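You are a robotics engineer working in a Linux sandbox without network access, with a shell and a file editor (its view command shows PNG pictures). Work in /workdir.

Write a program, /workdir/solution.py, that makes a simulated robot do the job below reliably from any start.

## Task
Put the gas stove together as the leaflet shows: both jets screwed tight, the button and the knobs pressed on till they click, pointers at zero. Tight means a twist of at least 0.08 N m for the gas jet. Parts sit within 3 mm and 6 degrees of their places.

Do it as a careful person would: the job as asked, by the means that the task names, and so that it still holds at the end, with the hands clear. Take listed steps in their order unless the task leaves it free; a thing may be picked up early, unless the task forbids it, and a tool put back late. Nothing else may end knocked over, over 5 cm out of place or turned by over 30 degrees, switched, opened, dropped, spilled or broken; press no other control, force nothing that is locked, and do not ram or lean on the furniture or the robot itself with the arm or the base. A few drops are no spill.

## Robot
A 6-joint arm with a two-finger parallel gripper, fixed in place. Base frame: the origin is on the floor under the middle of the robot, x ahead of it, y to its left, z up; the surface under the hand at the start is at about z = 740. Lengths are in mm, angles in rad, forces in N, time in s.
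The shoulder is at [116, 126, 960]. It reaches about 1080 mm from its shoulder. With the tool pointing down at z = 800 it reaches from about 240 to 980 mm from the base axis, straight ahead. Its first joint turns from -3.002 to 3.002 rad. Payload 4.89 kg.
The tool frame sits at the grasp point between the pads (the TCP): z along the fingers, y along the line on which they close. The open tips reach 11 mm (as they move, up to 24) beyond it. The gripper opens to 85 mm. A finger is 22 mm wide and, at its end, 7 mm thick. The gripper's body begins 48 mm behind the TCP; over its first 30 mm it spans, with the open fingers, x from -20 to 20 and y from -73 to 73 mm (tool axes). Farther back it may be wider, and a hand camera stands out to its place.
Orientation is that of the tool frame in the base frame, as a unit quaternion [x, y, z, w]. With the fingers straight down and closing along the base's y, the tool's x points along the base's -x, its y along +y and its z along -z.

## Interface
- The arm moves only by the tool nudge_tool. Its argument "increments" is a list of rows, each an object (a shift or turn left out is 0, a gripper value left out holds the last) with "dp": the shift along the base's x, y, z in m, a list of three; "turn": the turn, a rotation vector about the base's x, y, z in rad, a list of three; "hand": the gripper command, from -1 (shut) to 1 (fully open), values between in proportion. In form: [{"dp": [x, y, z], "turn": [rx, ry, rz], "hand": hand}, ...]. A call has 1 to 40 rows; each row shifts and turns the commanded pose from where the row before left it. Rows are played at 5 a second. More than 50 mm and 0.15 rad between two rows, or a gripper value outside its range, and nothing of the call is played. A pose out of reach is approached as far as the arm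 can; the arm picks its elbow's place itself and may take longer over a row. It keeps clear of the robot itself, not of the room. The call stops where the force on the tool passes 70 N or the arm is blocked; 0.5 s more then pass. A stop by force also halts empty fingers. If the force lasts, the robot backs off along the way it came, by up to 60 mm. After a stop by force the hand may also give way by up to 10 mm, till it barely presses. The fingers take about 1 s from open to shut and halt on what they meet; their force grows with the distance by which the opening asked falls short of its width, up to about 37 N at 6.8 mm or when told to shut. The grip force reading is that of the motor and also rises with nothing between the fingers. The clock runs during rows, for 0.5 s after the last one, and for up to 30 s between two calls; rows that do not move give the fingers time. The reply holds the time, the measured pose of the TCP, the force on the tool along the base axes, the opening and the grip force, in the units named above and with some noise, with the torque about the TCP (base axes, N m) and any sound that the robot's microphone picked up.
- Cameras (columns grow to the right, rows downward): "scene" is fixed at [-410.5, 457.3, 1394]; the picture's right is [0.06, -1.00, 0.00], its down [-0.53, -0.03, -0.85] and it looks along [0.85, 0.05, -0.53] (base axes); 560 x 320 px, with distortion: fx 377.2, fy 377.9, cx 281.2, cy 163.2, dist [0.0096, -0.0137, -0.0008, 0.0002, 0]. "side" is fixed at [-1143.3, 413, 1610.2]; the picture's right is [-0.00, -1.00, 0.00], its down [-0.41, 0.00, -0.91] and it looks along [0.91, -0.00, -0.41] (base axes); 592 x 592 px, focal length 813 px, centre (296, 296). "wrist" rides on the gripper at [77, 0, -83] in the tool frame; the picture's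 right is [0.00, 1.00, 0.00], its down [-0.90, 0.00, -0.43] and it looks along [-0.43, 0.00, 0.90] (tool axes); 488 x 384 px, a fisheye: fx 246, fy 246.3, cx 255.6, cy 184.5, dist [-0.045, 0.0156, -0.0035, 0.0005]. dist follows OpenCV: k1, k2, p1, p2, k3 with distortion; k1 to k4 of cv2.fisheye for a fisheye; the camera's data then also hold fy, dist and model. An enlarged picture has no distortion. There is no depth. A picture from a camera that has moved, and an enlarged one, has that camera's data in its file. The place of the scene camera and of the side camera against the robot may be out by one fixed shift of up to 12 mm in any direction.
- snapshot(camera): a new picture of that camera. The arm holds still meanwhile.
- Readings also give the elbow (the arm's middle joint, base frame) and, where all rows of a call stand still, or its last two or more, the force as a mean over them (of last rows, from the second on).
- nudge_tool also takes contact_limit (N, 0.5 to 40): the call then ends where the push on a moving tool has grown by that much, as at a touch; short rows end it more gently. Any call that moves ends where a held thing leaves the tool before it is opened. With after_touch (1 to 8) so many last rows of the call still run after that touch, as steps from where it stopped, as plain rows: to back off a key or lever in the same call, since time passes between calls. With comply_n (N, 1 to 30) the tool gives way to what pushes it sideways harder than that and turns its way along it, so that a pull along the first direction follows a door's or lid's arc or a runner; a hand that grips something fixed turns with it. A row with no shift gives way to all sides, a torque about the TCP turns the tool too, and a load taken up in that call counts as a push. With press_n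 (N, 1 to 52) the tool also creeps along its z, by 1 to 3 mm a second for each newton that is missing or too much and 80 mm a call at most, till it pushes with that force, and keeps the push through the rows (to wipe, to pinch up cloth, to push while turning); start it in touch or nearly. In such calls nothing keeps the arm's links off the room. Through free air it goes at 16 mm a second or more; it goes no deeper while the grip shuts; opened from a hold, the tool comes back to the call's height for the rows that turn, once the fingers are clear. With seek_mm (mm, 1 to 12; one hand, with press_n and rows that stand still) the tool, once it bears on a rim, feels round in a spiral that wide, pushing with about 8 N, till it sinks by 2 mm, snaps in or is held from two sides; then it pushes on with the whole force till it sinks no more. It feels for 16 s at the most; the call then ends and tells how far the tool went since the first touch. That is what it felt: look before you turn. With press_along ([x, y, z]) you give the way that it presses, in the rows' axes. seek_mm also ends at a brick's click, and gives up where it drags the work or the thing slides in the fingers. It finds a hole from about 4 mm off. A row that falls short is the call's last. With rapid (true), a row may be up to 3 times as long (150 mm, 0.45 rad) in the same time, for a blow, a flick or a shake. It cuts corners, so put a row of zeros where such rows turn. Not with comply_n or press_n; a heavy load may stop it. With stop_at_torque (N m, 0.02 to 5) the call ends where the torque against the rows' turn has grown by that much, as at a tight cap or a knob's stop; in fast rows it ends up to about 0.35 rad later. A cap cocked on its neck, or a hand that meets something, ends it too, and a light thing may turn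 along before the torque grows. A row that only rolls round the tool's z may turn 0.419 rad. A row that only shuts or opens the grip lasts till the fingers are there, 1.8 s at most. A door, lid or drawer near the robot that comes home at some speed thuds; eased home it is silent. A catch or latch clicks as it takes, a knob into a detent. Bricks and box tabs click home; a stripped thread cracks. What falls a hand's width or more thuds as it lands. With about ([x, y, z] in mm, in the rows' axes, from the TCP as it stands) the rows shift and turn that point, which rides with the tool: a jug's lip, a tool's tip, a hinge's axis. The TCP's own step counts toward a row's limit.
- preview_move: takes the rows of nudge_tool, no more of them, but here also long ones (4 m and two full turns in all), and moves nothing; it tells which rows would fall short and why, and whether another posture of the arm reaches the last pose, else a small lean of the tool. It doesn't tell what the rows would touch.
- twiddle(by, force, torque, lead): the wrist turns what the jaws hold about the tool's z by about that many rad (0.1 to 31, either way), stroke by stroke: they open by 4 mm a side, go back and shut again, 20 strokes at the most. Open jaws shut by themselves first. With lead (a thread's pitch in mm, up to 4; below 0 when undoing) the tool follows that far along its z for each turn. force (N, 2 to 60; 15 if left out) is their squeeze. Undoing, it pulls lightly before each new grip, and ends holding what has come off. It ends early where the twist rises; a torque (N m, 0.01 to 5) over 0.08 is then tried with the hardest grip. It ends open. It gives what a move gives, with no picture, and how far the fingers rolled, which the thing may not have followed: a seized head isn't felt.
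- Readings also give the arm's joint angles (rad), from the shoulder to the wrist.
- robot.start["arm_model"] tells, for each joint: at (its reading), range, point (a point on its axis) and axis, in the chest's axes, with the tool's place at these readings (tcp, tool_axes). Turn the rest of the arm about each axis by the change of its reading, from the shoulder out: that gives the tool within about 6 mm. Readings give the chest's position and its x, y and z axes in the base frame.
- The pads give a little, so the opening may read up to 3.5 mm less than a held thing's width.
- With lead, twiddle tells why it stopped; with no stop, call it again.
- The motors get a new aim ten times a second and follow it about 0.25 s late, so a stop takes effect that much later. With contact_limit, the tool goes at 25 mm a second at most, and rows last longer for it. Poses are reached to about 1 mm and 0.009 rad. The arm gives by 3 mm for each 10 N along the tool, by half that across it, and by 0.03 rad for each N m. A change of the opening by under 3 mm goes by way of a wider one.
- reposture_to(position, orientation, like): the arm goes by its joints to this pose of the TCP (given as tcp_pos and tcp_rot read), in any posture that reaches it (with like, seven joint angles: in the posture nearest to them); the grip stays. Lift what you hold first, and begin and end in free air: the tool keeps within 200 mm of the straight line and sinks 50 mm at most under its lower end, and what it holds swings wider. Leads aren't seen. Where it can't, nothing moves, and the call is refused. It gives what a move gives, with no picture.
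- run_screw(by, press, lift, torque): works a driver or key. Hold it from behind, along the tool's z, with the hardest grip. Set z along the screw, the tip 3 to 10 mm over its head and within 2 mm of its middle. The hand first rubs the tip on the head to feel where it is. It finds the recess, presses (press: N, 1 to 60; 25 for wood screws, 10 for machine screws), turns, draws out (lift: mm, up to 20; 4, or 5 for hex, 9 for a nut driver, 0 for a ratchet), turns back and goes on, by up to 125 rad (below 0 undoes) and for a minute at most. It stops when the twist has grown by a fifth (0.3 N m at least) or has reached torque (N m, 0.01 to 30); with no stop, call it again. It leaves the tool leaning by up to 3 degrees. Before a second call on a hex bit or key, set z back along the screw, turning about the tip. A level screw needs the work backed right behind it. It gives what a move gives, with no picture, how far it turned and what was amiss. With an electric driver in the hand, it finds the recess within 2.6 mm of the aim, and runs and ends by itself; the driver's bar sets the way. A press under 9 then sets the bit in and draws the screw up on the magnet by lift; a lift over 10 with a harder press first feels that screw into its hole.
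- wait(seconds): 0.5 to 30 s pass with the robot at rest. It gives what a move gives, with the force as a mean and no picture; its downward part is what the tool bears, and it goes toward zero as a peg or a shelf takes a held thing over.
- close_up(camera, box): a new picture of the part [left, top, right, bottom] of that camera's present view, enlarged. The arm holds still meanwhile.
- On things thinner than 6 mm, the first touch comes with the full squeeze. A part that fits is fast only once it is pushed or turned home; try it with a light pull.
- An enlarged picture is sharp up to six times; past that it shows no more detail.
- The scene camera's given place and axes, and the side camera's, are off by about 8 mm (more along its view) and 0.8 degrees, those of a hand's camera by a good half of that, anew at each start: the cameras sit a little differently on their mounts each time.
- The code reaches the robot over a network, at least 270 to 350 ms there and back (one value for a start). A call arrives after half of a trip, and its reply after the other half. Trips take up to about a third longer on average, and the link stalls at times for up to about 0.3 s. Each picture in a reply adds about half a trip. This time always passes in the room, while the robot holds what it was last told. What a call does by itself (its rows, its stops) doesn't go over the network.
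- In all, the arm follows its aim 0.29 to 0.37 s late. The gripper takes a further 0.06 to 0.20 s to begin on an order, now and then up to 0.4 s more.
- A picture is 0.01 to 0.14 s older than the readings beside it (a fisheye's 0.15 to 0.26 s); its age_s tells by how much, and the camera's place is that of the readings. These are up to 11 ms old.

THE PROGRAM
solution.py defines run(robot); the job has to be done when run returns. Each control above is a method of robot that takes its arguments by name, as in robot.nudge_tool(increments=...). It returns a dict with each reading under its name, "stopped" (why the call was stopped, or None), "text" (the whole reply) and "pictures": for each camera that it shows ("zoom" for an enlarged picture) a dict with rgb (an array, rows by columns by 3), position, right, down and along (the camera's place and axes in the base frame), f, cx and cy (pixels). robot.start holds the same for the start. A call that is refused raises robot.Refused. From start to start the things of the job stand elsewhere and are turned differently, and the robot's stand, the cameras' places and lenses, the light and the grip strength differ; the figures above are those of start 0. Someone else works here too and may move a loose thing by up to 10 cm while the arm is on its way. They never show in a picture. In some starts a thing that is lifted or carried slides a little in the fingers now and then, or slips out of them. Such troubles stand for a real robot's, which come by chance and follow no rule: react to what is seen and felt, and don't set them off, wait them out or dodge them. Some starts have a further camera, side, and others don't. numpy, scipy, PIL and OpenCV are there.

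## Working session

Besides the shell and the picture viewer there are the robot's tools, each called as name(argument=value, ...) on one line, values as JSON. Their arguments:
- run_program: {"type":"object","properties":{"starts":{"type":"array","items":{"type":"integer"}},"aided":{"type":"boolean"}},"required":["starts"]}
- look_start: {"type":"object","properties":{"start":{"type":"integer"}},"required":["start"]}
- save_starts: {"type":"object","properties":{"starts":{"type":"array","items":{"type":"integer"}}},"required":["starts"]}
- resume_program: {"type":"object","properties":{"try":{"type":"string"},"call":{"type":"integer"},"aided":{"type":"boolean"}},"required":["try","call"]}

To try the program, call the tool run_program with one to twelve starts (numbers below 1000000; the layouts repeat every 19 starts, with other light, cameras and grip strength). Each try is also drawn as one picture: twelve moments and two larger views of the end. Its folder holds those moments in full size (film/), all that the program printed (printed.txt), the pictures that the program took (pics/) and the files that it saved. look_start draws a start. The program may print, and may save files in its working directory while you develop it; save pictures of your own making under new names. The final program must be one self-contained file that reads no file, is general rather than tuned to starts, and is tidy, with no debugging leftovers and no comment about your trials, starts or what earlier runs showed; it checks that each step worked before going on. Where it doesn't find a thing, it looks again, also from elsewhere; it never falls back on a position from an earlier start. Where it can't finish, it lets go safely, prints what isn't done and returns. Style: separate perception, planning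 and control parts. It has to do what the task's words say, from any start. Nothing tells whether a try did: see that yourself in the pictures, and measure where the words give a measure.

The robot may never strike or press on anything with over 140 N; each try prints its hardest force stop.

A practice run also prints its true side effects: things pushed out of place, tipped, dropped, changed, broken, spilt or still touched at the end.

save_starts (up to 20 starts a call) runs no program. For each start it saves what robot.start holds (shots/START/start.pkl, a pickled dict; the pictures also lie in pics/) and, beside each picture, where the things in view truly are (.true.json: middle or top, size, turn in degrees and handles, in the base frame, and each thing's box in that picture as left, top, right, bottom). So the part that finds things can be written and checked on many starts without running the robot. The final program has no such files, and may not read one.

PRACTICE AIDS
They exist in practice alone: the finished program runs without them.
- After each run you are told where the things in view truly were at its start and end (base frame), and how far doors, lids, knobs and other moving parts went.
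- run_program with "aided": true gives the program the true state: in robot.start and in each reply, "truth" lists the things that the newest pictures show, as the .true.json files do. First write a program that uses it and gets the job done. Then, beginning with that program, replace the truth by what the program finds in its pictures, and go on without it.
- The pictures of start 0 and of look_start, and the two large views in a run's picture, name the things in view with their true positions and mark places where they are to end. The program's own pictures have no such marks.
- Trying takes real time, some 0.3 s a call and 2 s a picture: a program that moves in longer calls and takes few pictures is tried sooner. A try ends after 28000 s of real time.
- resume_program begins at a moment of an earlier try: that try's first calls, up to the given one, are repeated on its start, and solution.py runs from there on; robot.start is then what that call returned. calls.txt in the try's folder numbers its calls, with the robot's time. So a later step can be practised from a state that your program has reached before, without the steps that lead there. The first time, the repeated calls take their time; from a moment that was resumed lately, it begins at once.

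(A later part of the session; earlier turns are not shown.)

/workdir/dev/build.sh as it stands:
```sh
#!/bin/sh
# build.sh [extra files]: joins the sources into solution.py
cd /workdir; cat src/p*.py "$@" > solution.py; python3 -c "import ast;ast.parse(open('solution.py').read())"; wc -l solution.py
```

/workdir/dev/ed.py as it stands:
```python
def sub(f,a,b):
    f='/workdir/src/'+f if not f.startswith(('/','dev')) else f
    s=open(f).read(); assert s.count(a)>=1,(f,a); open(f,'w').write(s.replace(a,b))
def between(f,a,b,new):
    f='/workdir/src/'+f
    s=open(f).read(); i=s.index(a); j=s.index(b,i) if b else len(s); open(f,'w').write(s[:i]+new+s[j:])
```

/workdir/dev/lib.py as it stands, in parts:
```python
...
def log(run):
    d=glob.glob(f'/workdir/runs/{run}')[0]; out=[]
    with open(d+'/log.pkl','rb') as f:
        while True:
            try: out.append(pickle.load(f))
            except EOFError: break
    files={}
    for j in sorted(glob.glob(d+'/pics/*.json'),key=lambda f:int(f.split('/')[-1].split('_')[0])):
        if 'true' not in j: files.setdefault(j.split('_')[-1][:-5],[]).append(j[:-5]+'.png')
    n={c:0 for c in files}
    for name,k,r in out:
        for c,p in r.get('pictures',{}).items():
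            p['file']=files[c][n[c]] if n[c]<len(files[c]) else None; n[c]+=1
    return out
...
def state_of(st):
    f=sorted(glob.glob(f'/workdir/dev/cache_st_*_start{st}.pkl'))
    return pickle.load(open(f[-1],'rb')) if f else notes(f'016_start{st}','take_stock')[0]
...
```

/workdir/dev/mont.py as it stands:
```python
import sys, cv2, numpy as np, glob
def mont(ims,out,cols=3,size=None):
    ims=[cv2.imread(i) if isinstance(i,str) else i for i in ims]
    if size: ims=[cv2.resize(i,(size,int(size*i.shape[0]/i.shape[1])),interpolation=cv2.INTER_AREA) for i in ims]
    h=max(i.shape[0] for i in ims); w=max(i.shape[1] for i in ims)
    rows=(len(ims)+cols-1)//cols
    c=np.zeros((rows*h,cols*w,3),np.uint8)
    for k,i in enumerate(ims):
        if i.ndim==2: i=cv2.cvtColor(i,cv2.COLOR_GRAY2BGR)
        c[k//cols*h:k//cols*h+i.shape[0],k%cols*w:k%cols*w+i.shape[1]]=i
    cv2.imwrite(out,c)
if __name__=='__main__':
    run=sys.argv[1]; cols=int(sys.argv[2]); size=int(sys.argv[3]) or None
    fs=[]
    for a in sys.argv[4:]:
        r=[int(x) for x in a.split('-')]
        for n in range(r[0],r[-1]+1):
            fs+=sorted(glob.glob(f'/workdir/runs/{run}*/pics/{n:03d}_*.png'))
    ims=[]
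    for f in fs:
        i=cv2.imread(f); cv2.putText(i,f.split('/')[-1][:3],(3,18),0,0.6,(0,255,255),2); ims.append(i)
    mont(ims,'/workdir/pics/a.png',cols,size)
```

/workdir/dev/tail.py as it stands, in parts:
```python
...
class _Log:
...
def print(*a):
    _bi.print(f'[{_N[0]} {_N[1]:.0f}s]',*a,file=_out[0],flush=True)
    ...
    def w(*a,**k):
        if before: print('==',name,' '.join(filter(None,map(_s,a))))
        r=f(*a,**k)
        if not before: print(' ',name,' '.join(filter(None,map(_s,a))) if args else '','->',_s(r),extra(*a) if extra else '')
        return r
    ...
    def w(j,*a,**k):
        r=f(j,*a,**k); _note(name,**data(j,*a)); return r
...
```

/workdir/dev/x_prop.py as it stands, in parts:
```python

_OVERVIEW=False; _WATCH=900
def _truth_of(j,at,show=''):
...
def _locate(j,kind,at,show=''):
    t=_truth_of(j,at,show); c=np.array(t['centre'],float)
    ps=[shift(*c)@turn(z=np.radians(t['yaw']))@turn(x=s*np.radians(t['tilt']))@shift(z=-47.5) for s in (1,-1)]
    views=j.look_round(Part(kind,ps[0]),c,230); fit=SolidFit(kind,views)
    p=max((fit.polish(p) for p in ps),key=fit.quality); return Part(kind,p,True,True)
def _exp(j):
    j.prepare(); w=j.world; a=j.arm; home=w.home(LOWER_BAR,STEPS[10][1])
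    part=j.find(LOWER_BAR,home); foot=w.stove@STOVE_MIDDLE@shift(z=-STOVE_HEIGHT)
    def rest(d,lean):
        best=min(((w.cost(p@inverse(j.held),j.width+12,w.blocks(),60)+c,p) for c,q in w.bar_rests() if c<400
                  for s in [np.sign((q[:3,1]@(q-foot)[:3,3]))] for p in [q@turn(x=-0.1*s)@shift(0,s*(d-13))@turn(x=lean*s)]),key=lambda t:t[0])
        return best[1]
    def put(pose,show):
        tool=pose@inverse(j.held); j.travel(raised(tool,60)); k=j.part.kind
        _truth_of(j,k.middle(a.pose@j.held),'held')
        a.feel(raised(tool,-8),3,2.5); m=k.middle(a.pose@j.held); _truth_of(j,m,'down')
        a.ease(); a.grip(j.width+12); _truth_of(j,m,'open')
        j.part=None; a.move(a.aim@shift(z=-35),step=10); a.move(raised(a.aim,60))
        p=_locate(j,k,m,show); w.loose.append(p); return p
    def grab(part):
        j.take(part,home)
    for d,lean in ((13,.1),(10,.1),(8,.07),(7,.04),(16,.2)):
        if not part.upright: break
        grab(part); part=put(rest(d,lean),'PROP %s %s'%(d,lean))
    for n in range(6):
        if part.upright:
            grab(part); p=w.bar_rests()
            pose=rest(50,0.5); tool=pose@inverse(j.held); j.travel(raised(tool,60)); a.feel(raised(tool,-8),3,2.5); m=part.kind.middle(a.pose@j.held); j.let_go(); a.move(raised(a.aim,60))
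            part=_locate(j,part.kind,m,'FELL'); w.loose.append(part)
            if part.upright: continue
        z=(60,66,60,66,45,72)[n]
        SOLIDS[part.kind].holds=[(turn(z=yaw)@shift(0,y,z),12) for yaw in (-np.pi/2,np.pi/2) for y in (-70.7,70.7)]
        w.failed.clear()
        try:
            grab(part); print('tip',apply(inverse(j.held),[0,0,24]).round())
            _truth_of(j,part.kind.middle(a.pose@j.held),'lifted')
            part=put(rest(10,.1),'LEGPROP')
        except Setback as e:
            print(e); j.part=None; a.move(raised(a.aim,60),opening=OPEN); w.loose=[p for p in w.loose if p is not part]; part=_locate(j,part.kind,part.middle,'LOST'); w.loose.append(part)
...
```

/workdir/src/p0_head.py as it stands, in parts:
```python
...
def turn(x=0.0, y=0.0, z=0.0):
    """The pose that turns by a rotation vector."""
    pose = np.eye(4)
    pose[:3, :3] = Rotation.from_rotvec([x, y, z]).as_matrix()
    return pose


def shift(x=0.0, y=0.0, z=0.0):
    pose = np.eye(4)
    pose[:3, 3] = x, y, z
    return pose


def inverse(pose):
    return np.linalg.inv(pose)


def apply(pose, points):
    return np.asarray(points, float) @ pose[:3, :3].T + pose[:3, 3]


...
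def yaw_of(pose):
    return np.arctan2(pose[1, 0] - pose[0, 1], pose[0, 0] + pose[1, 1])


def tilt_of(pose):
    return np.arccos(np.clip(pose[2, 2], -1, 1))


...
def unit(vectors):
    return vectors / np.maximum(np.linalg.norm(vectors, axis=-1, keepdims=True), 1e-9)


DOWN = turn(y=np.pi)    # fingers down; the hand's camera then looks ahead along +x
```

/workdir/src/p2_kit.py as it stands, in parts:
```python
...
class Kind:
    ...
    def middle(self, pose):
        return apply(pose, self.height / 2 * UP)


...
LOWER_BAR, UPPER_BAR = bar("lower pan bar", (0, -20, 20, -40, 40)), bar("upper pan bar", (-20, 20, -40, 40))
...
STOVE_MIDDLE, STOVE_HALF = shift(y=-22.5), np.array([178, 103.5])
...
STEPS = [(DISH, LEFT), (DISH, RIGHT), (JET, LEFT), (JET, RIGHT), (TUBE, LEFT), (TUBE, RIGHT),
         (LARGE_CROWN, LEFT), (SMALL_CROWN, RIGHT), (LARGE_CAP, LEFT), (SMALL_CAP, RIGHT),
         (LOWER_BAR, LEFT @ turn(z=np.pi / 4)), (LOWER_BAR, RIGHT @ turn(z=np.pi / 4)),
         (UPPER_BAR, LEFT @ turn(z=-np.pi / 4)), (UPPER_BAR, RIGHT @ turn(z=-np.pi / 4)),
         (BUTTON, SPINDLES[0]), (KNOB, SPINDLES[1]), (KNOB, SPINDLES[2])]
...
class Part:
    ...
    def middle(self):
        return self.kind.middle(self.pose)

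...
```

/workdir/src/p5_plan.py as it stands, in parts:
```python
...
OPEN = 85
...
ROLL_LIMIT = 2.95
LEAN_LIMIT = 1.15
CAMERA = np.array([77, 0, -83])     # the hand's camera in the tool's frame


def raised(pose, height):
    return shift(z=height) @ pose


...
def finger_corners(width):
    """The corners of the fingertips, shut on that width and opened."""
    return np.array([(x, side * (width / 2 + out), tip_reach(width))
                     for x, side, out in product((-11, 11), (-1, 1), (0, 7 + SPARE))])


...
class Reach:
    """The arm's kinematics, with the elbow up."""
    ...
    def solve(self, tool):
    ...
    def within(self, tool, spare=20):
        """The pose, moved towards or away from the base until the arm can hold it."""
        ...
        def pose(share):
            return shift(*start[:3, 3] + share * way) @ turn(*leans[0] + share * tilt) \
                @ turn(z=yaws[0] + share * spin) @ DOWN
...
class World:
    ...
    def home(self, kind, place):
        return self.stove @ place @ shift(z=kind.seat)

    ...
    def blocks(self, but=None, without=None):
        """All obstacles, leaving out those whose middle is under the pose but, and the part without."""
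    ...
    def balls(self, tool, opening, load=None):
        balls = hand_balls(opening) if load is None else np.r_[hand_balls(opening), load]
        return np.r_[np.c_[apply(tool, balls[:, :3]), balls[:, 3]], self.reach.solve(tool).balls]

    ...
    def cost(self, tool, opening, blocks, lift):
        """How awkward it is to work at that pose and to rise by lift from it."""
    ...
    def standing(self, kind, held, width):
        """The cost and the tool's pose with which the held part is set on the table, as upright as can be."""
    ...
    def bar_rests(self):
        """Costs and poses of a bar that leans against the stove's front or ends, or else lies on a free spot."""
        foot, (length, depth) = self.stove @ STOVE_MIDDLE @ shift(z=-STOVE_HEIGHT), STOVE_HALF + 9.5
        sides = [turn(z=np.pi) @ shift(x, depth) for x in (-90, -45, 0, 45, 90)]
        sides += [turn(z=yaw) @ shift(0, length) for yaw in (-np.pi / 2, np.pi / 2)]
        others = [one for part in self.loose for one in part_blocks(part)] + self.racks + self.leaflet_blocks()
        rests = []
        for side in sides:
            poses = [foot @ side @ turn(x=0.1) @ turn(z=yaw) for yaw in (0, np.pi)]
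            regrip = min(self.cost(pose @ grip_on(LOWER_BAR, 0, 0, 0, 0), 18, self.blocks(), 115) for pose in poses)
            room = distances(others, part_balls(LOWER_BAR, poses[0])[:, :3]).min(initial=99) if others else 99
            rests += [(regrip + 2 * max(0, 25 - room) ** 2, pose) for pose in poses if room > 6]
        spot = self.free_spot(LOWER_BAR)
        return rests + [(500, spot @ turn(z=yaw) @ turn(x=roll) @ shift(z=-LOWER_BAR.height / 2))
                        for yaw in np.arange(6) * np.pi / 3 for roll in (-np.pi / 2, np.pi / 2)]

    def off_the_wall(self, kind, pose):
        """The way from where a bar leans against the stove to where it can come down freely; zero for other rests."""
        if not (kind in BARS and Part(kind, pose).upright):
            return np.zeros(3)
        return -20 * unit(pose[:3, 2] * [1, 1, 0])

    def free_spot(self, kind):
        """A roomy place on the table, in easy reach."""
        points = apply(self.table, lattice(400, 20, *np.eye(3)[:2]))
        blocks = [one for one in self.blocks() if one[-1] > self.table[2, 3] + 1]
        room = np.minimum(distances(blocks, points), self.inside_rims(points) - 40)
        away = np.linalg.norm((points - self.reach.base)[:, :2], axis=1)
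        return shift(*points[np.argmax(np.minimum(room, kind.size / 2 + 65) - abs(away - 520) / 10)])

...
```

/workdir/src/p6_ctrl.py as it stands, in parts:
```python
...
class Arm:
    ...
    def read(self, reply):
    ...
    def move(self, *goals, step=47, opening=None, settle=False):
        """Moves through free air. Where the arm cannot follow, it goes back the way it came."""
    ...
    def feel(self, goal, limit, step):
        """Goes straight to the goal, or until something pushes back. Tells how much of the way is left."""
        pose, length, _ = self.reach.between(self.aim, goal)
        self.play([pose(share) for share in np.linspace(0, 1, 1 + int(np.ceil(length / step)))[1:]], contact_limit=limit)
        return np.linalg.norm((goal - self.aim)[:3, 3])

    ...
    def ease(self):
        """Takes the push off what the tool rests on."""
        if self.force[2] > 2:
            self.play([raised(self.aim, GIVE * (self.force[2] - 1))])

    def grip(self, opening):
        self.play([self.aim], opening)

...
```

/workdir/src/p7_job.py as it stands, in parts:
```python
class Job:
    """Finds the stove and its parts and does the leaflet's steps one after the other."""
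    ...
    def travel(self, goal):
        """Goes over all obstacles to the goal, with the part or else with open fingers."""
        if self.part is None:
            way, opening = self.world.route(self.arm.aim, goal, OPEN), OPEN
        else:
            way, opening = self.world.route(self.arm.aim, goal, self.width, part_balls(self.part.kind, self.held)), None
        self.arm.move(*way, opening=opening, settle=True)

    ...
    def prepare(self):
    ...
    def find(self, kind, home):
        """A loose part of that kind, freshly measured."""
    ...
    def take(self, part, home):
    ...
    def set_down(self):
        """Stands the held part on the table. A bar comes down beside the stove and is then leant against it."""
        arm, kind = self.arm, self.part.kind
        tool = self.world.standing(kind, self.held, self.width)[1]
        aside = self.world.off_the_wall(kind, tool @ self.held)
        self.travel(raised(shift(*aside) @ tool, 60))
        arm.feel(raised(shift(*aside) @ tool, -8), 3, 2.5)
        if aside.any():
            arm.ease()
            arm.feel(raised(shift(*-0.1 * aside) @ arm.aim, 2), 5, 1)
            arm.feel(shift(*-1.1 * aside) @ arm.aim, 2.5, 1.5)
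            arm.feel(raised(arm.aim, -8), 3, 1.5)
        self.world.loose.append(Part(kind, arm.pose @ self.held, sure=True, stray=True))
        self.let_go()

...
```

```bash
cd /workdir; cat runs/025*/out.txt
```

```text
held bar [-250.6   37.8  -32.8] tilt 90 yaw -18.0 size [153.0, 6.0, 95.0] tcp [-161.6 -154.4   88.1] [ 0.3  0.4 -0.2]
down bar [-250.6   37.8  -32.8] tilt 90 yaw -18.0 size [153.0, 6.0, 95.0] tcp [-163.2 -154.    20. ] [-0.2  1.6  0.2]
up bar [-250.6   37.8  -32.8] tilt 90 yaw -18.0 size [153.0, 6.0, 95.0] tcp [-163.  -151.2   21.6] [-0.9  0.3  0.8]
wall bar [-250.6   37.8  -32.8] tilt 90 yaw -18.0 size [153.0, 6.0, 95.0] tcp [-161.4 -129.2   21.9] [ 0.5  0.4 -0.5]
down bar [-250.6   37.8  -32.8] tilt 90 yaw -18.0 size [153.0, 6.0, 95.0] tcp [-161.5 -128.9   13.9] [ 0.1 -0.4  0.5]
eased bar [-250.6   37.8  -32.8] tilt 90 yaw -18.0 size [153.0, 6.0, 95.0] tcp [-161.5 -128.9   13.9] [ 0.1 -0.4  0.5]
open bar [-250.6   37.8  -32.8] tilt 90 yaw -18.0 size [153.0, 6.0, 95.0] tcp [-161.5 -128.9   13.8] [ 0.  -0.7  0.1]
back bar [-250.6   37.8  -32.8] tilt 90 yaw -18.0 size [153.0, 6.0, 95.0] tcp [-162.3 -158.7   32.8] [ 0.4 -0.3 -0.1]
```

```bash
cd /workdir; python3 - <<'EOF'
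exec(open('/workdir/dev/ed.py').read())
sub('p5_plan.py','foot @ side @ turn(x=0.1) @ turn(z=yaw)','foot @ side @ turn(x=PROP_LEAN) @ turn(z=yaw)')
sub('p5_plan.py','LEAN_LIMIT = 1.15\n','LEAN_LIMIT = 1.15\nPROP_LEAN = 0.1     # of a bar that is stood against the stove\n')
s=open('/workdir/dev/x_prop.py').read()
head=s[:s.index('def _exp(j):')]
open('/workdir/dev/x_prop2.py','w').write(head.replace('_WATCH=900','_WATCH=800')+'''def _exp(j):
    global PROP_LEAN
    j.prepare(); w=j.world; a=j.arm; home=w.home(LOWER_BAR,STEPS[10][1]); st=w.stove@STOVE_MIDDLE
    part=j.find(LOWER_BAR,home)
    def show(tag,out):
        at=LOWER_BAR.middle(a.pose@j.held) if j.part else show.at; show.at=at
        ts=[t for t in j.robot.snapshot(camera='scene')['truth'] if 'lower pan bar' in t['name']]
        t=min(ts,key=lambda t:np.linalg.norm(np.array(t['centre'])-at)); c=np.array(t['centre'])
        print('S',tag,'out %.1f z %.0f tilt %s yaw %.0f'%((c-st[:3,3])@out,c[2]-740,t['tilt'],(t['yaw']-np.degrees(yaw_of(st))+45)%90-45),'| model out %.1f z %.0f'%((at-st[:3,3])@out,at[2]-w.table[2,3]))
    for n,(lean,limit) in enumerate([(0.1,2.5),(0.03,2.5),(-0.04,5)]*3):
        try:
            w.failed.clear()
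            if part.upright:
                j.take(part,home); pose=w.free_spot(LOWER_BAR)@turn(z=yaw_of(w.table)+n)@turn(x=0.35)
                tool=min((pose@turn(z=y)@inverse(j.held) for y in (0,np.pi)),key=lambda t:w.cost(t,18,w.blocks(),60))
                j.travel(raised(tool,3)); m=part.kind.middle(a.pose@j.held); j.part=None; a.grip(60); a.move(raised(a.aim,70))
                part=_locate(j,part.kind,m,'FELL'); w.loose.append(part)
            PROP_LEAN=lean; j.take(part,home); print('S TRIAL',lean,limit,'tip',apply(inverse(j.held),[0,0,24]).round())
            tool=w.standing(LOWER_BAR,j.held,j.width)[1]; p=tool@j.held
            if tilt_of(p)>0.5: print('S flat'); m=LOWER_BAR.middle(p); j.set_down(); w.loose.pop()
            else:
                out=p[:3,1]*[1,1,0]; out=unit(out)*np.sign(out@(p-st)[:3,3]); aside=20*out
                j.travel(raised(shift(*aside)@tool,60)); show('held',out)
                a.feel(raised(shift(*aside)@tool,-8),3,2.5); show('down',out)
                a.ease(); a.feel(raised(shift(*-0.1*aside)@a.aim,2),5,1)
                a.feel(shift(*-1.5*aside)@a.aim,limit,1.5); show('wall',out)
                a.feel(raised(a.aim,-8),3,1.5); a.ease(); show('down',out); m=show.at
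                j.part=None; a.grip(j.width+12); show('open',out); a.move(a.aim@shift(z=-35),step=10); show('back',out)
            a.move(raised(a.aim,60)); part=_locate(j,part.kind,m,'END'); w.loose.append(part)
        except Setback as e:
            print('S',e); j.part=None; a.move(raised(a.aim,60),opening=OPEN); w.loose=[p for p in w.loose if p is not part]; part=_locate(j,part.kind,part.middle,'LOST'); w.loose.append(part)
Job.run=_exp
''')
EOF
dev/build.sh dev/state.py dev/x_prop2.py dev/tail.py
```

```text
2288 solution.py
```

run_program(starts=[11,15], aided=true)

```text
start 11: the program ran to its end; ended at 771 s after 265 calls; force stops 0; side effects: none; picture: runs/026_start11/film.png
truly, at the start (base frame, mm): gas stove body middle [641.0, 66.0, 775.0], turned -89.0 degrees; drip dish middle [715.0, 334.0, 749.0], turned -86.0 degrees; mixer tube middle [409.0, 270.0, 760.0], turned -58.0 degrees; large flame crown middle [304.0, 188.0, 752.0], turned 150.0 degrees; large burner cap middle [542.0, 374.0, 747.0], turned -143.0 degrees; lower pan bar middle [621.0, 465.0, 793.0], turned 3.0 degrees; upper pan bar middle [619.0, 505.0, 793.0], turned 3.0 degrees; drip dish middle [710.0, -194.0, 749.0], turned -89.0 degrees; mixer tube middle [459.0, -62.0, 760.0], turned -83.0 degrees; small flame crown middle [421.0, 195.0, 752.0], turned -122.0 degrees; small burner cap middle [297.0, -318.0, 747.0], turned -143.0 degrees; lower pan bar middle [649.0, -309.0, 793.0], turned 5.0 degrees; upper pan bar middle [652.0, -349.0, 793.0], turned 5.0 degrees; gas jet middle [420.0, 134.0, 748.0], turned 102.0 degrees; stove knob middle [619.0, 350.0, 753.0], turned -78.0 degrees; gas jet middle [415.0, -174.0, 748.0], turned -22.0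 degrees
truly, at the end (base frame, mm): gas stove body middle [641.0, 66.0, 775.0], turned -89.0 degrees; drip dish middle [799.0, 383.0, 749.0], turned -65.0 degrees; mixer tube middle [409.0, 270.0, 760.0], turned -58.0 degrees; large flame crown middle [304.0, 188.0, 752.0], turned 150.0 degrees; large burner cap middle [542.0, 374.0, 747.0], turned -143.0 degrees; lower pan bar middle [626.0, 396.0, 761.0], turned 27.0 degrees; upper pan bar middle [520.0, 152.0, 788.0], turned 89.0 degrees; drip dish middle [710.0, -194.0, 749.0], turned -89.0 degrees; mixer tube middle [454.0, -62.0, 760.0], turned -95.0 degrees; small flame crown middle [421.0, 195.0, 752.0], turned -122.0 degrees; small burner cap middle [297.0, -318.0, 747.0], turned -143.0 degrees; lower pan bar middle [649.0, -309.0, 793.0], turned 5.0 degrees; upper pan bar middle [652.0, -349.0, 793.0], turned 5.0 degrees; gas jet middle [420.0, 134.0, 748.0], turned 102.0 degrees; stove knob middle [625.0, 328.0, 753.0], turned -84.0 degrees; gas jet middle [415.0, -174.0, 748.0], turned -22.0 degrees

start 15: the program ran to its end; ended at 831 s after 309 calls; force stops 0; side effects: none; picture: runs/026_start15/film.png
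truly, at the start (base frame, mm): gas stove body middle [636.0, -394.0, 775.0], turned -135.0 degrees; drip dish middle [923.0, -291.0, 749.0], turned -141.0 degrees; mixer tube middle [458.0, -357.0, 760.0], turned 67.0 degrees; large flame crown middle [581.0, -202.0, 752.0], turned -145.0 degrees; large burner cap middle [682.0, -40.0, 747.0], turned -85.0 degrees; lower pan bar middle [935.0, -176.0, 793.0], turned -45.0 degrees; upper pan bar middle [963.0, -148.0, 793.0], turned -45.0 degrees; drip dish middle [541.0, -675.0, 749.0], turned -135.0 degrees; mixer tube middle [346.0, -294.0, 760.0], turned 123.0 degrees; small flame crown middle [160.0, -625.0, 752.0], turned -164.0 degrees; small burner cap middle [192.0, -490.0, 747.0], turned 59.0 degrees; lower pan bar middle [445.0, -763.0, 793.0], turned -35.0 degrees; upper pan bar middle [422.0, -796.0, 793.0], turned -35.0 degrees; gas jet middle [610.0, -135.0, 748.0], turned -55.0 degrees; stove knob middle [794.0, -94.0, 753.0], turned -3.0 degrees; gas jet middle [420.0, -386.0, 748.0], turned 179.0 degrees
truly, at the end (base frame, mm): gas stove body middle [636.0, -395.0, 775.0], turned -135.0 degrees; drip dish middle [923.0, -291.0, 749.0], turned -141.0 degrees; mixer tube middle [457.0, -357.0, 760.0], turned 67.0 degrees; large flame crown middle [581.0, -202.0, 752.0], turned -145.0 degrees; large burner cap middle [682.0, -40.0, 747.0], turned -85.0 degrees; lower pan bar middle [620.0, -247.0, 787.0], turned 45.0 degrees; upper pan bar middle [963.0, -148.0, 793.0], turned -45.0 degrees; drip dish middle [541.0, -675.0, 749.0], turned -135.0 degrees; mixer tube middle [346.0, -294.0, 760.0], turned 123.0 degrees; small flame crown middle [160.0, -625.0, 752.0], turned -164.0 degrees;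 small burner cap middle [192.0, -490.0, 747.0], turned 59.0 degrees; lower pan bar middle [445.0, -763.0, 793.0], turned -35.0 degrees; upper pan bar middle [422.0, -796.0, 793.0], turned -35.0 degrees; gas jet middle [604.0, -114.0, 748.0], turned -95.0 degrees; stove knob middle [794.0, -94.0, 753.0], turned -3.0 degrees; gas jet middle [417.0, -367.0, 748.0], turned 92.0 degrees
```

```bash
cd /workdir; for s in 11 15; do echo "#### $s"; grep -e '\] S ' -e Error -e WATCH runs/026_start$s/out.txt | sed 's/^\[[0-9]* [0-9]*s\] S //'; done
```

```text
#### 11
a move ended early: out of reach
a move ended early: out of reach
a move ended early: out of reach
the fingers met something on their way to the lower pan bar
TRIAL 0.03 2.5 tip [-71.  -2.  57.]
held out -1.6 z 22 tilt 113 yaw 25 | model out 131.9 z 108
down out -1.6 z 22 tilt 113 yaw 25 | model out 131.7 z 48
wall out -1.6 z 22 tilt 113 yaw 25 | model out 106.9 z 50
down out -1.6 z 22 tilt 113 yaw 25 | model out 106.5 z 48
open out -1.6 z 22 tilt 113 yaw 25 | model out 106.5 z 48
back out -1.6 z 22 tilt 113 yaw 25 | model out 106.5 z 48
TRIAL -0.04 5 tip [71. -4. 55.]
held out 333.4 z 22 tilt 113 yaw 25 | model out 211.7 z 106
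down out 333.4 z 22 tilt 113 yaw 25 | model out 210.4 z 48
wall out 330.4 z 21 tilt 112 yaw 26 | model out 181.9 z 50
down out 330.4 z 21 tilt 112 yaw 26 | model out 181.6 z 48
open out 330.4 z 21 tilt 112 yaw 26 | model out 181.6 z 48
back out 330.4 z 21 tilt 112 yaw 26 | model out 181.6 z 48
a move ended early: out of reach
TRIAL 0.03 2.5 tip [-71.   4.  56.]
held out -8.7 z 53 tilt 0 yaw 4 | model out 131.6 z 108
down out -8.7 z 53 tilt 0 yaw 4 | model out 130.2 z 47
wall out -8.7 z 53 tilt 0 yaw 4 | model out 111.7 z 50
down out -8.7 z 53 tilt 0 yaw 4 | model out 112.2 z 48
open out -8.7 z 53 tilt 0 yaw 4 | model out 112.2 z 48
back out -8.7 z 53 tilt 0 yaw 4 | model out 112.2 z 48
TRIAL -0.04 5 tip [71.  5. 60.]
held out -1.6 z 21 tilt 113 yaw 26 | model out 132.9 z 105
down out -1.6 z 21 tilt 113 yaw 26 | model out 134.1 z 48
wall out -1.6 z 21 tilt 113 yaw 26 | model out 106.9 z 50
down out -1.6 z 21 tilt 113 yaw 26 | model out 107.1 z 48
open out -1.6 z 21 tilt 113 yaw 26 | model out 107.1 z 48
back out -1.6 z 21 tilt 113 yaw 26 | model out 107.1 z 48
#### 15
TRIAL 0.1 2.5 tip [-71.   4.  56.]
held out 122.6 z 103 tilt 7 yaw -5 | model out 127.7 z 106
down out 123.3 z 47 tilt 6 yaw -4 | model out 127.4 z 47
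wall out 107.1 z 47 tilt 11 yaw 0 | model out 105.9 z 48
down out 107.8 z 47 tilt 11 yaw -1 | model out 106.0 z 47
open out 146.0 z 35 tilt 71 yaw 2 | model out 106.0 z 47
back out 146.0 z 35 tilt 71 yaw 2 | model out 106.0 z 47
TRIAL 0.03 2.5 tip [-71.  -5.  61.]
flat
TRIAL -0.04 5 tip [-71.   4.  56.]
held out 129.7 z 104 tilt 2 yaw -5 | model out 135.2 z 107
down out 129.7 z 48 tilt 2 yaw -4 | model out 134.7 z 48
wall out 107.1 z 48 tilt 10 yaw 0 | model out 103.5 z 49
down out 107.1 z 47 tilt 11 yaw 0 | model out 103.0 z 48
open out 139.6 z 29 tilt 61 yaw 5 | model out 103.0 z 48
back out 165.7 z 3 tilt 90 yaw -2 | model out 103.0 z 48
TRIAL 0.1 2.5 tip [71.  2. 56.]
held out 119.2 z 101 tilt 9 yaw 7 | model out 128.3 z 107
down out 119.2 z 47 tilt 6 yaw 5 | model out 127.6 z 48
wall out 107.2 z 48 tilt 12 yaw -1 | model out 105.8 z 50
down out 107.1 z 47 tilt 12 yaw 0 | model out 106.4 z 47
open out 141.8 z 28 tilt 61 yaw -5 | model out 106.4 z 47
back out 156.0 z 3 tilt 90 yaw 1 | model out 106.4 z 47
TRIAL 0.03 2.5 tip [71.  2. 56.]
held out 124.1 z 105 tilt 4 yaw 6 | model out 132.5 z 108
down out 124.1 z 48 tilt 0 yaw 5 | model out 131.7 z 47
wall out 107.2 z 49 tilt 6 yaw 0 | model out 106.7 z 49
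down out 107.2 z 47 tilt 6 yaw 0 | model out 107.0 z 47
open out 107.2 z 47 tilt 6 yaw 0 | model out 107.0 z 47
back out 107.2 z 47 tilt 6 yaw 0 | model out 107.0 z 47
TRIAL -0.04 5 tip [-71.   3.  55.]
held out 204.5 z 104 tilt 4 yaw -4 | model out 209.4 z 108
down out 205.9 z 48 tilt 4 yaw -3 | model out 209.4 z 48
wall out 183.3 z 48 tilt 11 yaw 0 | model out 179.3 z 50
down out 183.3 z 47 tilt 11 yaw 0 | model out 179.7 z 48
open out 215.8 z 29 tilt 60 yaw 4 | model out 179.7 z 48
back out 232.8 z 3 tilt 90 yaw -1 | model out 179.7 z 48
TRIAL 0.1 2.5 tip [71.  2. 56.]
held out 119.9 z 104 tilt 7 yaw 7 | model out 128.9 z 108
down out 121.3 z 48 tilt 4 yaw 5 | model out 128.3 z 49
wall out 107.2 z 48 tilt 8 yaw 0 | model out 106.6 z 50
down out 107.2 z 47 tilt 9 yaw 0 | model out 106.7 z 48
open out 107.2 z 47 tilt 9 yaw 0 | model out 106.7 z 48
back out 107.2 z 47 tilt 9 yaw 0 | model out 106.7 z 48
the fingers did not shut on the lower pan bar
TRIAL -0.04 5 tip [-71.   6.  56.]
held out 133.2 z 104 tilt 2 yaw -3 | model out 135.2 z 106
down out 133.2 z 48 tilt 0 yaw -2 | model out 134.9 z 48
wall out 106.4 z 49 tilt 7 yaw 0 | model out 103.9 z 50
down out 107.1 z 48 tilt 9 yaw 0 | model out 103.5 z 49
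open out 107.1 z 47 tilt 10 yaw 0 | model out 103.5 z 49
back out 107.1 z 47 tilt 10 yaw 0 | model out 103.5 z 49
[309 831s] WATCHDOG
```

```bash
cd /workdir; python3 - <<'EOF'
exec(open('/workdir/dev/ed.py').read())
sub('p5_plan.py','foot @ side @ turn(x=PROP_LEAN) @ turn(z=yaw)','foot @ side @ turn(z=yaw)')
sub('p5_plan.py','PROP_LEAN = 0.1     # of a bar that is stood against the stove\n','')
sub('p5_plan.py','STOVE_HALF + 9.5\n','STOVE_HALF + 5\n')
sub('p5_plan.py','a bar that leans against the stove','a bar that stands against the stove')
sub('p5_plan.py','where a bar leans against the stove','where a bar stands against the stove')
sub('p5_plan.py','''        return -20 * unit(pose[:3, 2] * [1, 1, 0])
''','''        return 20 * pose[:3, 1] * np.sign(pose[:3, 1] @ (pose - self.table)[:3, 3])
''')
sub('p7_job.py','''            arm.feel(raised(shift(*-0.1 * aside) @ arm.aim, 2), 5, 1)
            arm.feel(shift(*-1.1 * aside) @ arm.aim, 2.5, 1.5)
''','''            arm.move(raised(arm.aim, 2), settle=True)
            arm.feel(shift(*-1.3 * aside) @ arm.aim, 2, 0.66)
''')
s=open('/workdir/dev/x_prop2.py').read()
i=s.index("            PROP_LEAN=lean; j.take"); k=s.index("            a.move(raised(a.aim,60)); part=_locate(j,part.kind,m,'END')")
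s=s[:i]+"""            j.take(part,home); print('S TRIAL tip',apply(inverse(j.held),[0,0,24]).round(),'lean',np.degrees(tilt_of(j.held@DOWN)).round())
            j.set_down(); m=w.loose.pop().middle
"""+s[k:]
s=s.replace('_WATCH=800','_WATCH=600').replace("j.travel(raised(tool,3)); m=","j.travel(raised(w.reach.within(tool),3)); m=")
open('/workdir/dev/x_prop3.py','w').write(s)
EOF
dev/build.sh dev/state.py dev/x_prop3.py dev/tail.py
```

```text
2278 solution.py
```

run_program(starts=[15,9], aided=true)

```text
start 15: the program ran to its end; ended at 672 s after 219 calls; force stops 0; side effects: none; picture: runs/027_start15/film.png
truly, at the start (base frame, mm): gas stove body middle [636.0, -394.0, 775.0], turned -135.0 degrees; drip dish middle [923.0, -291.0, 749.0], turned -141.0 degrees; mixer tube middle [458.0, -357.0, 760.0], turned 67.0 degrees; large flame crown middle [581.0, -202.0, 752.0], turned -145.0 degrees; large burner cap middle [682.0, -40.0, 747.0], turned -85.0 degrees; lower pan bar middle [935.0, -176.0, 793.0], turned -45.0 degrees; upper pan bar middle [963.0, -148.0, 793.0], turned -45.0 degrees; drip dish middle [541.0, -675.0, 749.0], turned -135.0 degrees; mixer tube middle [346.0, -294.0, 760.0], turned 123.0 degrees; small flame crown middle [160.0, -625.0, 752.0], turned -164.0 degrees; small burner cap middle [192.0, -490.0, 747.0], turned 59.0 degrees; lower pan bar middle [445.0, -763.0, 793.0], turned -35.0 degrees; upper pan bar middle [422.0, -796.0, 793.0], turned -35.0 degrees; gas jet middle [610.0, -135.0, 748.0], turned -55.0 degrees; stove knob middle [794.0, -94.0, 753.0], turned -3.0 degrees; gas jet middle [420.0, -386.0, 748.0], turned 179.0 degrees
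truly, at the end (base frame, mm): gas stove body middle [636.0, -394.0, 775.0], turned -135.0 degrees; drip dish middle [923.0, -291.0, 749.0], turned -141.0 degrees; mixer tube middle [458.0, -357.0, 760.0], turned 67.0 degrees; large flame crown middle [581.0, -202.0, 752.0], turned -145.0 degrees; large burner cap middle [682.0, -40.0, 747.0], turned -85.0 degrees; lower pan bar middle [499.0, -516.0, 788.0], turned -45.0 degrees; upper pan bar middle [963.0, -148.0, 793.0], turned -45.0 degrees; drip dish middle [541.0, -675.0, 749.0], turned -135.0 degrees; mixer tube middle [346.0, -294.0, 760.0], turned 123.0 degrees; small flame crown middle [160.0, -625.0, 752.0], turned -164.0 degrees; small burner cap middle [192.0, -490.0, 747.0], turned 59.0 degrees; lower pan bar middle [445.0, -763.0, 793.0], turned -35.0 degrees; upper pan bar middle [422.0, -796.0, 793.0], turned -35.0 degrees; gas jet middle [610.0, -135.0, 748.0], turned -55.0 degrees; stove knob middle [794.0, -94.0, 753.0], turned -3.0 degrees; gas jet middle [420.0, -386.0, 748.0], turned 179.0 degrees

start 9: the program ran to its end; ended at 627 s after 207 calls; force stops 0; side effects: none; picture: runs/027_start9/film.png
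truly, at the start (base frame, mm): gas stove body middle [586.0, -79.0, 775.0], turned -92.0 degrees; drip dish middle [710.0, 185.0, 749.0], turned -90.0 degrees; mixer tube middle [376.0, -90.0, 760.0], turned -124.0 degrees; large flame crown middle [524.0, 202.0, 752.0], turned 153.0 degrees; large burner cap middle [429.0, 247.0, 747.0], turned -36.0 degrees; lower pan bar middle [745.0, 307.0, 793.0], turned 4.0 degrees; upper pan bar middle [742.0, 347.0, 793.0], turned 4.0 degrees; drip dish middle [687.0, -342.0, 749.0], turned -171.0 degrees; mixer tube middle [717.0, -561.0, 760.0], turned -72.0 degrees; small flame crown middle [515.0, -573.0, 752.0], turned 178.0 degrees; small burner cap middle [260.0, -323.0, 747.0], turned -55.0 degrees; lower pan bar middle [684.0, -438.0, 793.0], turned -3.0 degrees; upper pan bar middle [682.0, -478.0, 793.0], turned -3.0 degrees; gas jet middle [372.0, 93.0, 748.0], turned -37.0 degrees; stove knob middle [611.0, 175.0, 753.0], turned -35.0 degrees; gas jet middle [452.0, -310.0, 748.0], turned 164.0 degrees
truly, at the end (base frame, mm): gas stove body middle [586.0, -79.0, 775.0], turned -92.0 degrees; drip dish middle [710.0, 185.0, 749.0], turned -90.0 degrees; mixer tube middle [376.0, -90.0, 760.0], turned -124.0 degrees; large flame crown middle [524.0, 202.0, 752.0], turned 153.0 degrees; large burner cap middle [429.0, 247.0, 747.0], turned -36.0 degrees; lower pan bar middle [518.0, -166.0, 796.0], turned 86.0 degrees; upper pan bar middle [742.0, 347.0, 793.0], turned 4.0 degrees; drip dish middle [687.0, -342.0, 749.0], turned -171.0 degrees; mixer tube middle [717.0, -561.0, 760.0], turned -72.0 degrees; small flame crown middle [515.0, -573.0, 752.0], turned 178.0 degrees; small burner cap middle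 [260.0, -323.0, 747.0], turned -55.0 degrees; lower pan bar middle [684.0, -438.0, 793.0], turned -3.0 degrees; upper pan bar middle [681.0, -478.0, 793.0], turned -3.0 degrees; gas jet middle [372.0, 93.0, 748.0], turned -37.0 degrees; stove knob middle [611.0, 175.0, 753.0], turned -35.0 degrees; gas jet middle [452.0, -310.0, 748.0], turned 164.0 degrees
```

```bash
cd /workdir; for s in 15 9; do echo "#### $s"; grep -e '\] S ' -e Error -e WATCH -e END -e LOST runs/027_start$s/out.txt | sed 's/^\[[0-9]* [0-9]*s\] //' | cut -c1-100; done
```

```text
#### 15
S TRIAL tip [-71.   2.  55.] lean 64.0
END truth [185.0, -0.0, 2.0] tilt 0 off [-1.0, -1.0, 1.0]
S TRIAL tip [-71.   5.  58.] lean 47.0
END truth [-90.0, -107.0, 2.0] tilt 4 off [-1.0, 1.0, 0.0]
S TRIAL tip [71. -5. 56.] lean 48.0
END truth [-90.0, -108.0, 2.0] tilt 0 off [-1.0, 2.0, -0.0]
S TRIAL tip [71.  4. 56.] lean 56.0
END truth [183.0, 1.0, 2.0] tilt 2 off [-0.0, -0.0, -1.0]
S TRIAL tip [-71.  -6.  55.] lean 46.0
WATCHDOG
#### 9
S TRIAL tip [21. -6. 87.] lean 90.0
END truth [364.0, 360.0, -43.0] tilt 90 off [-6.0, -4.0, -50.0]
S TRIAL tip [-71.   4.  56.] lean 55.0
END truth [93.0, -60.0, 10.0] tilt 81 off [42.0, -4.0, -46.0]
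S TRIAL tip [-71.  -5.  62.] lean 72.0
END truth [360.0, 351.0, -43.0] tilt 90 off [-12.0, 3.0, -44.0]
S TRIAL tip [-71.   4.  56.] lean 55.0
END truth [90.0, -56.0, 10.0] tilt 81 off [48.0, -3.0, -46.0]
S the fingers met something on their way to the lower pan bar
LOST truth [90.0, -56.0, 10.0] tilt 81 off [0.0, 0.0, -0.0]
S the fingers met something on their way to the lower pan bar
LOST truth [90.0, -56.0, 10.0] tilt 81 off [0.0, 0.0, 0.0]
S the fingers met something on their way to the lower pan bar
LOST truth [90.0, -56.0, 10.0] tilt 81 off [0.0, 0.0, 0.0]
S the fingers met something on their way to the lower pan bar
LOST truth [90.0, -56.0, 10.0] tilt 81 off [0.0, 0.0, -0.0]
S the fingers met something on their way to the lower pan bar
LOST truth [90.0, -56.0, 10.0] tilt 81 off [0.0, 0.0, 0.0]
```

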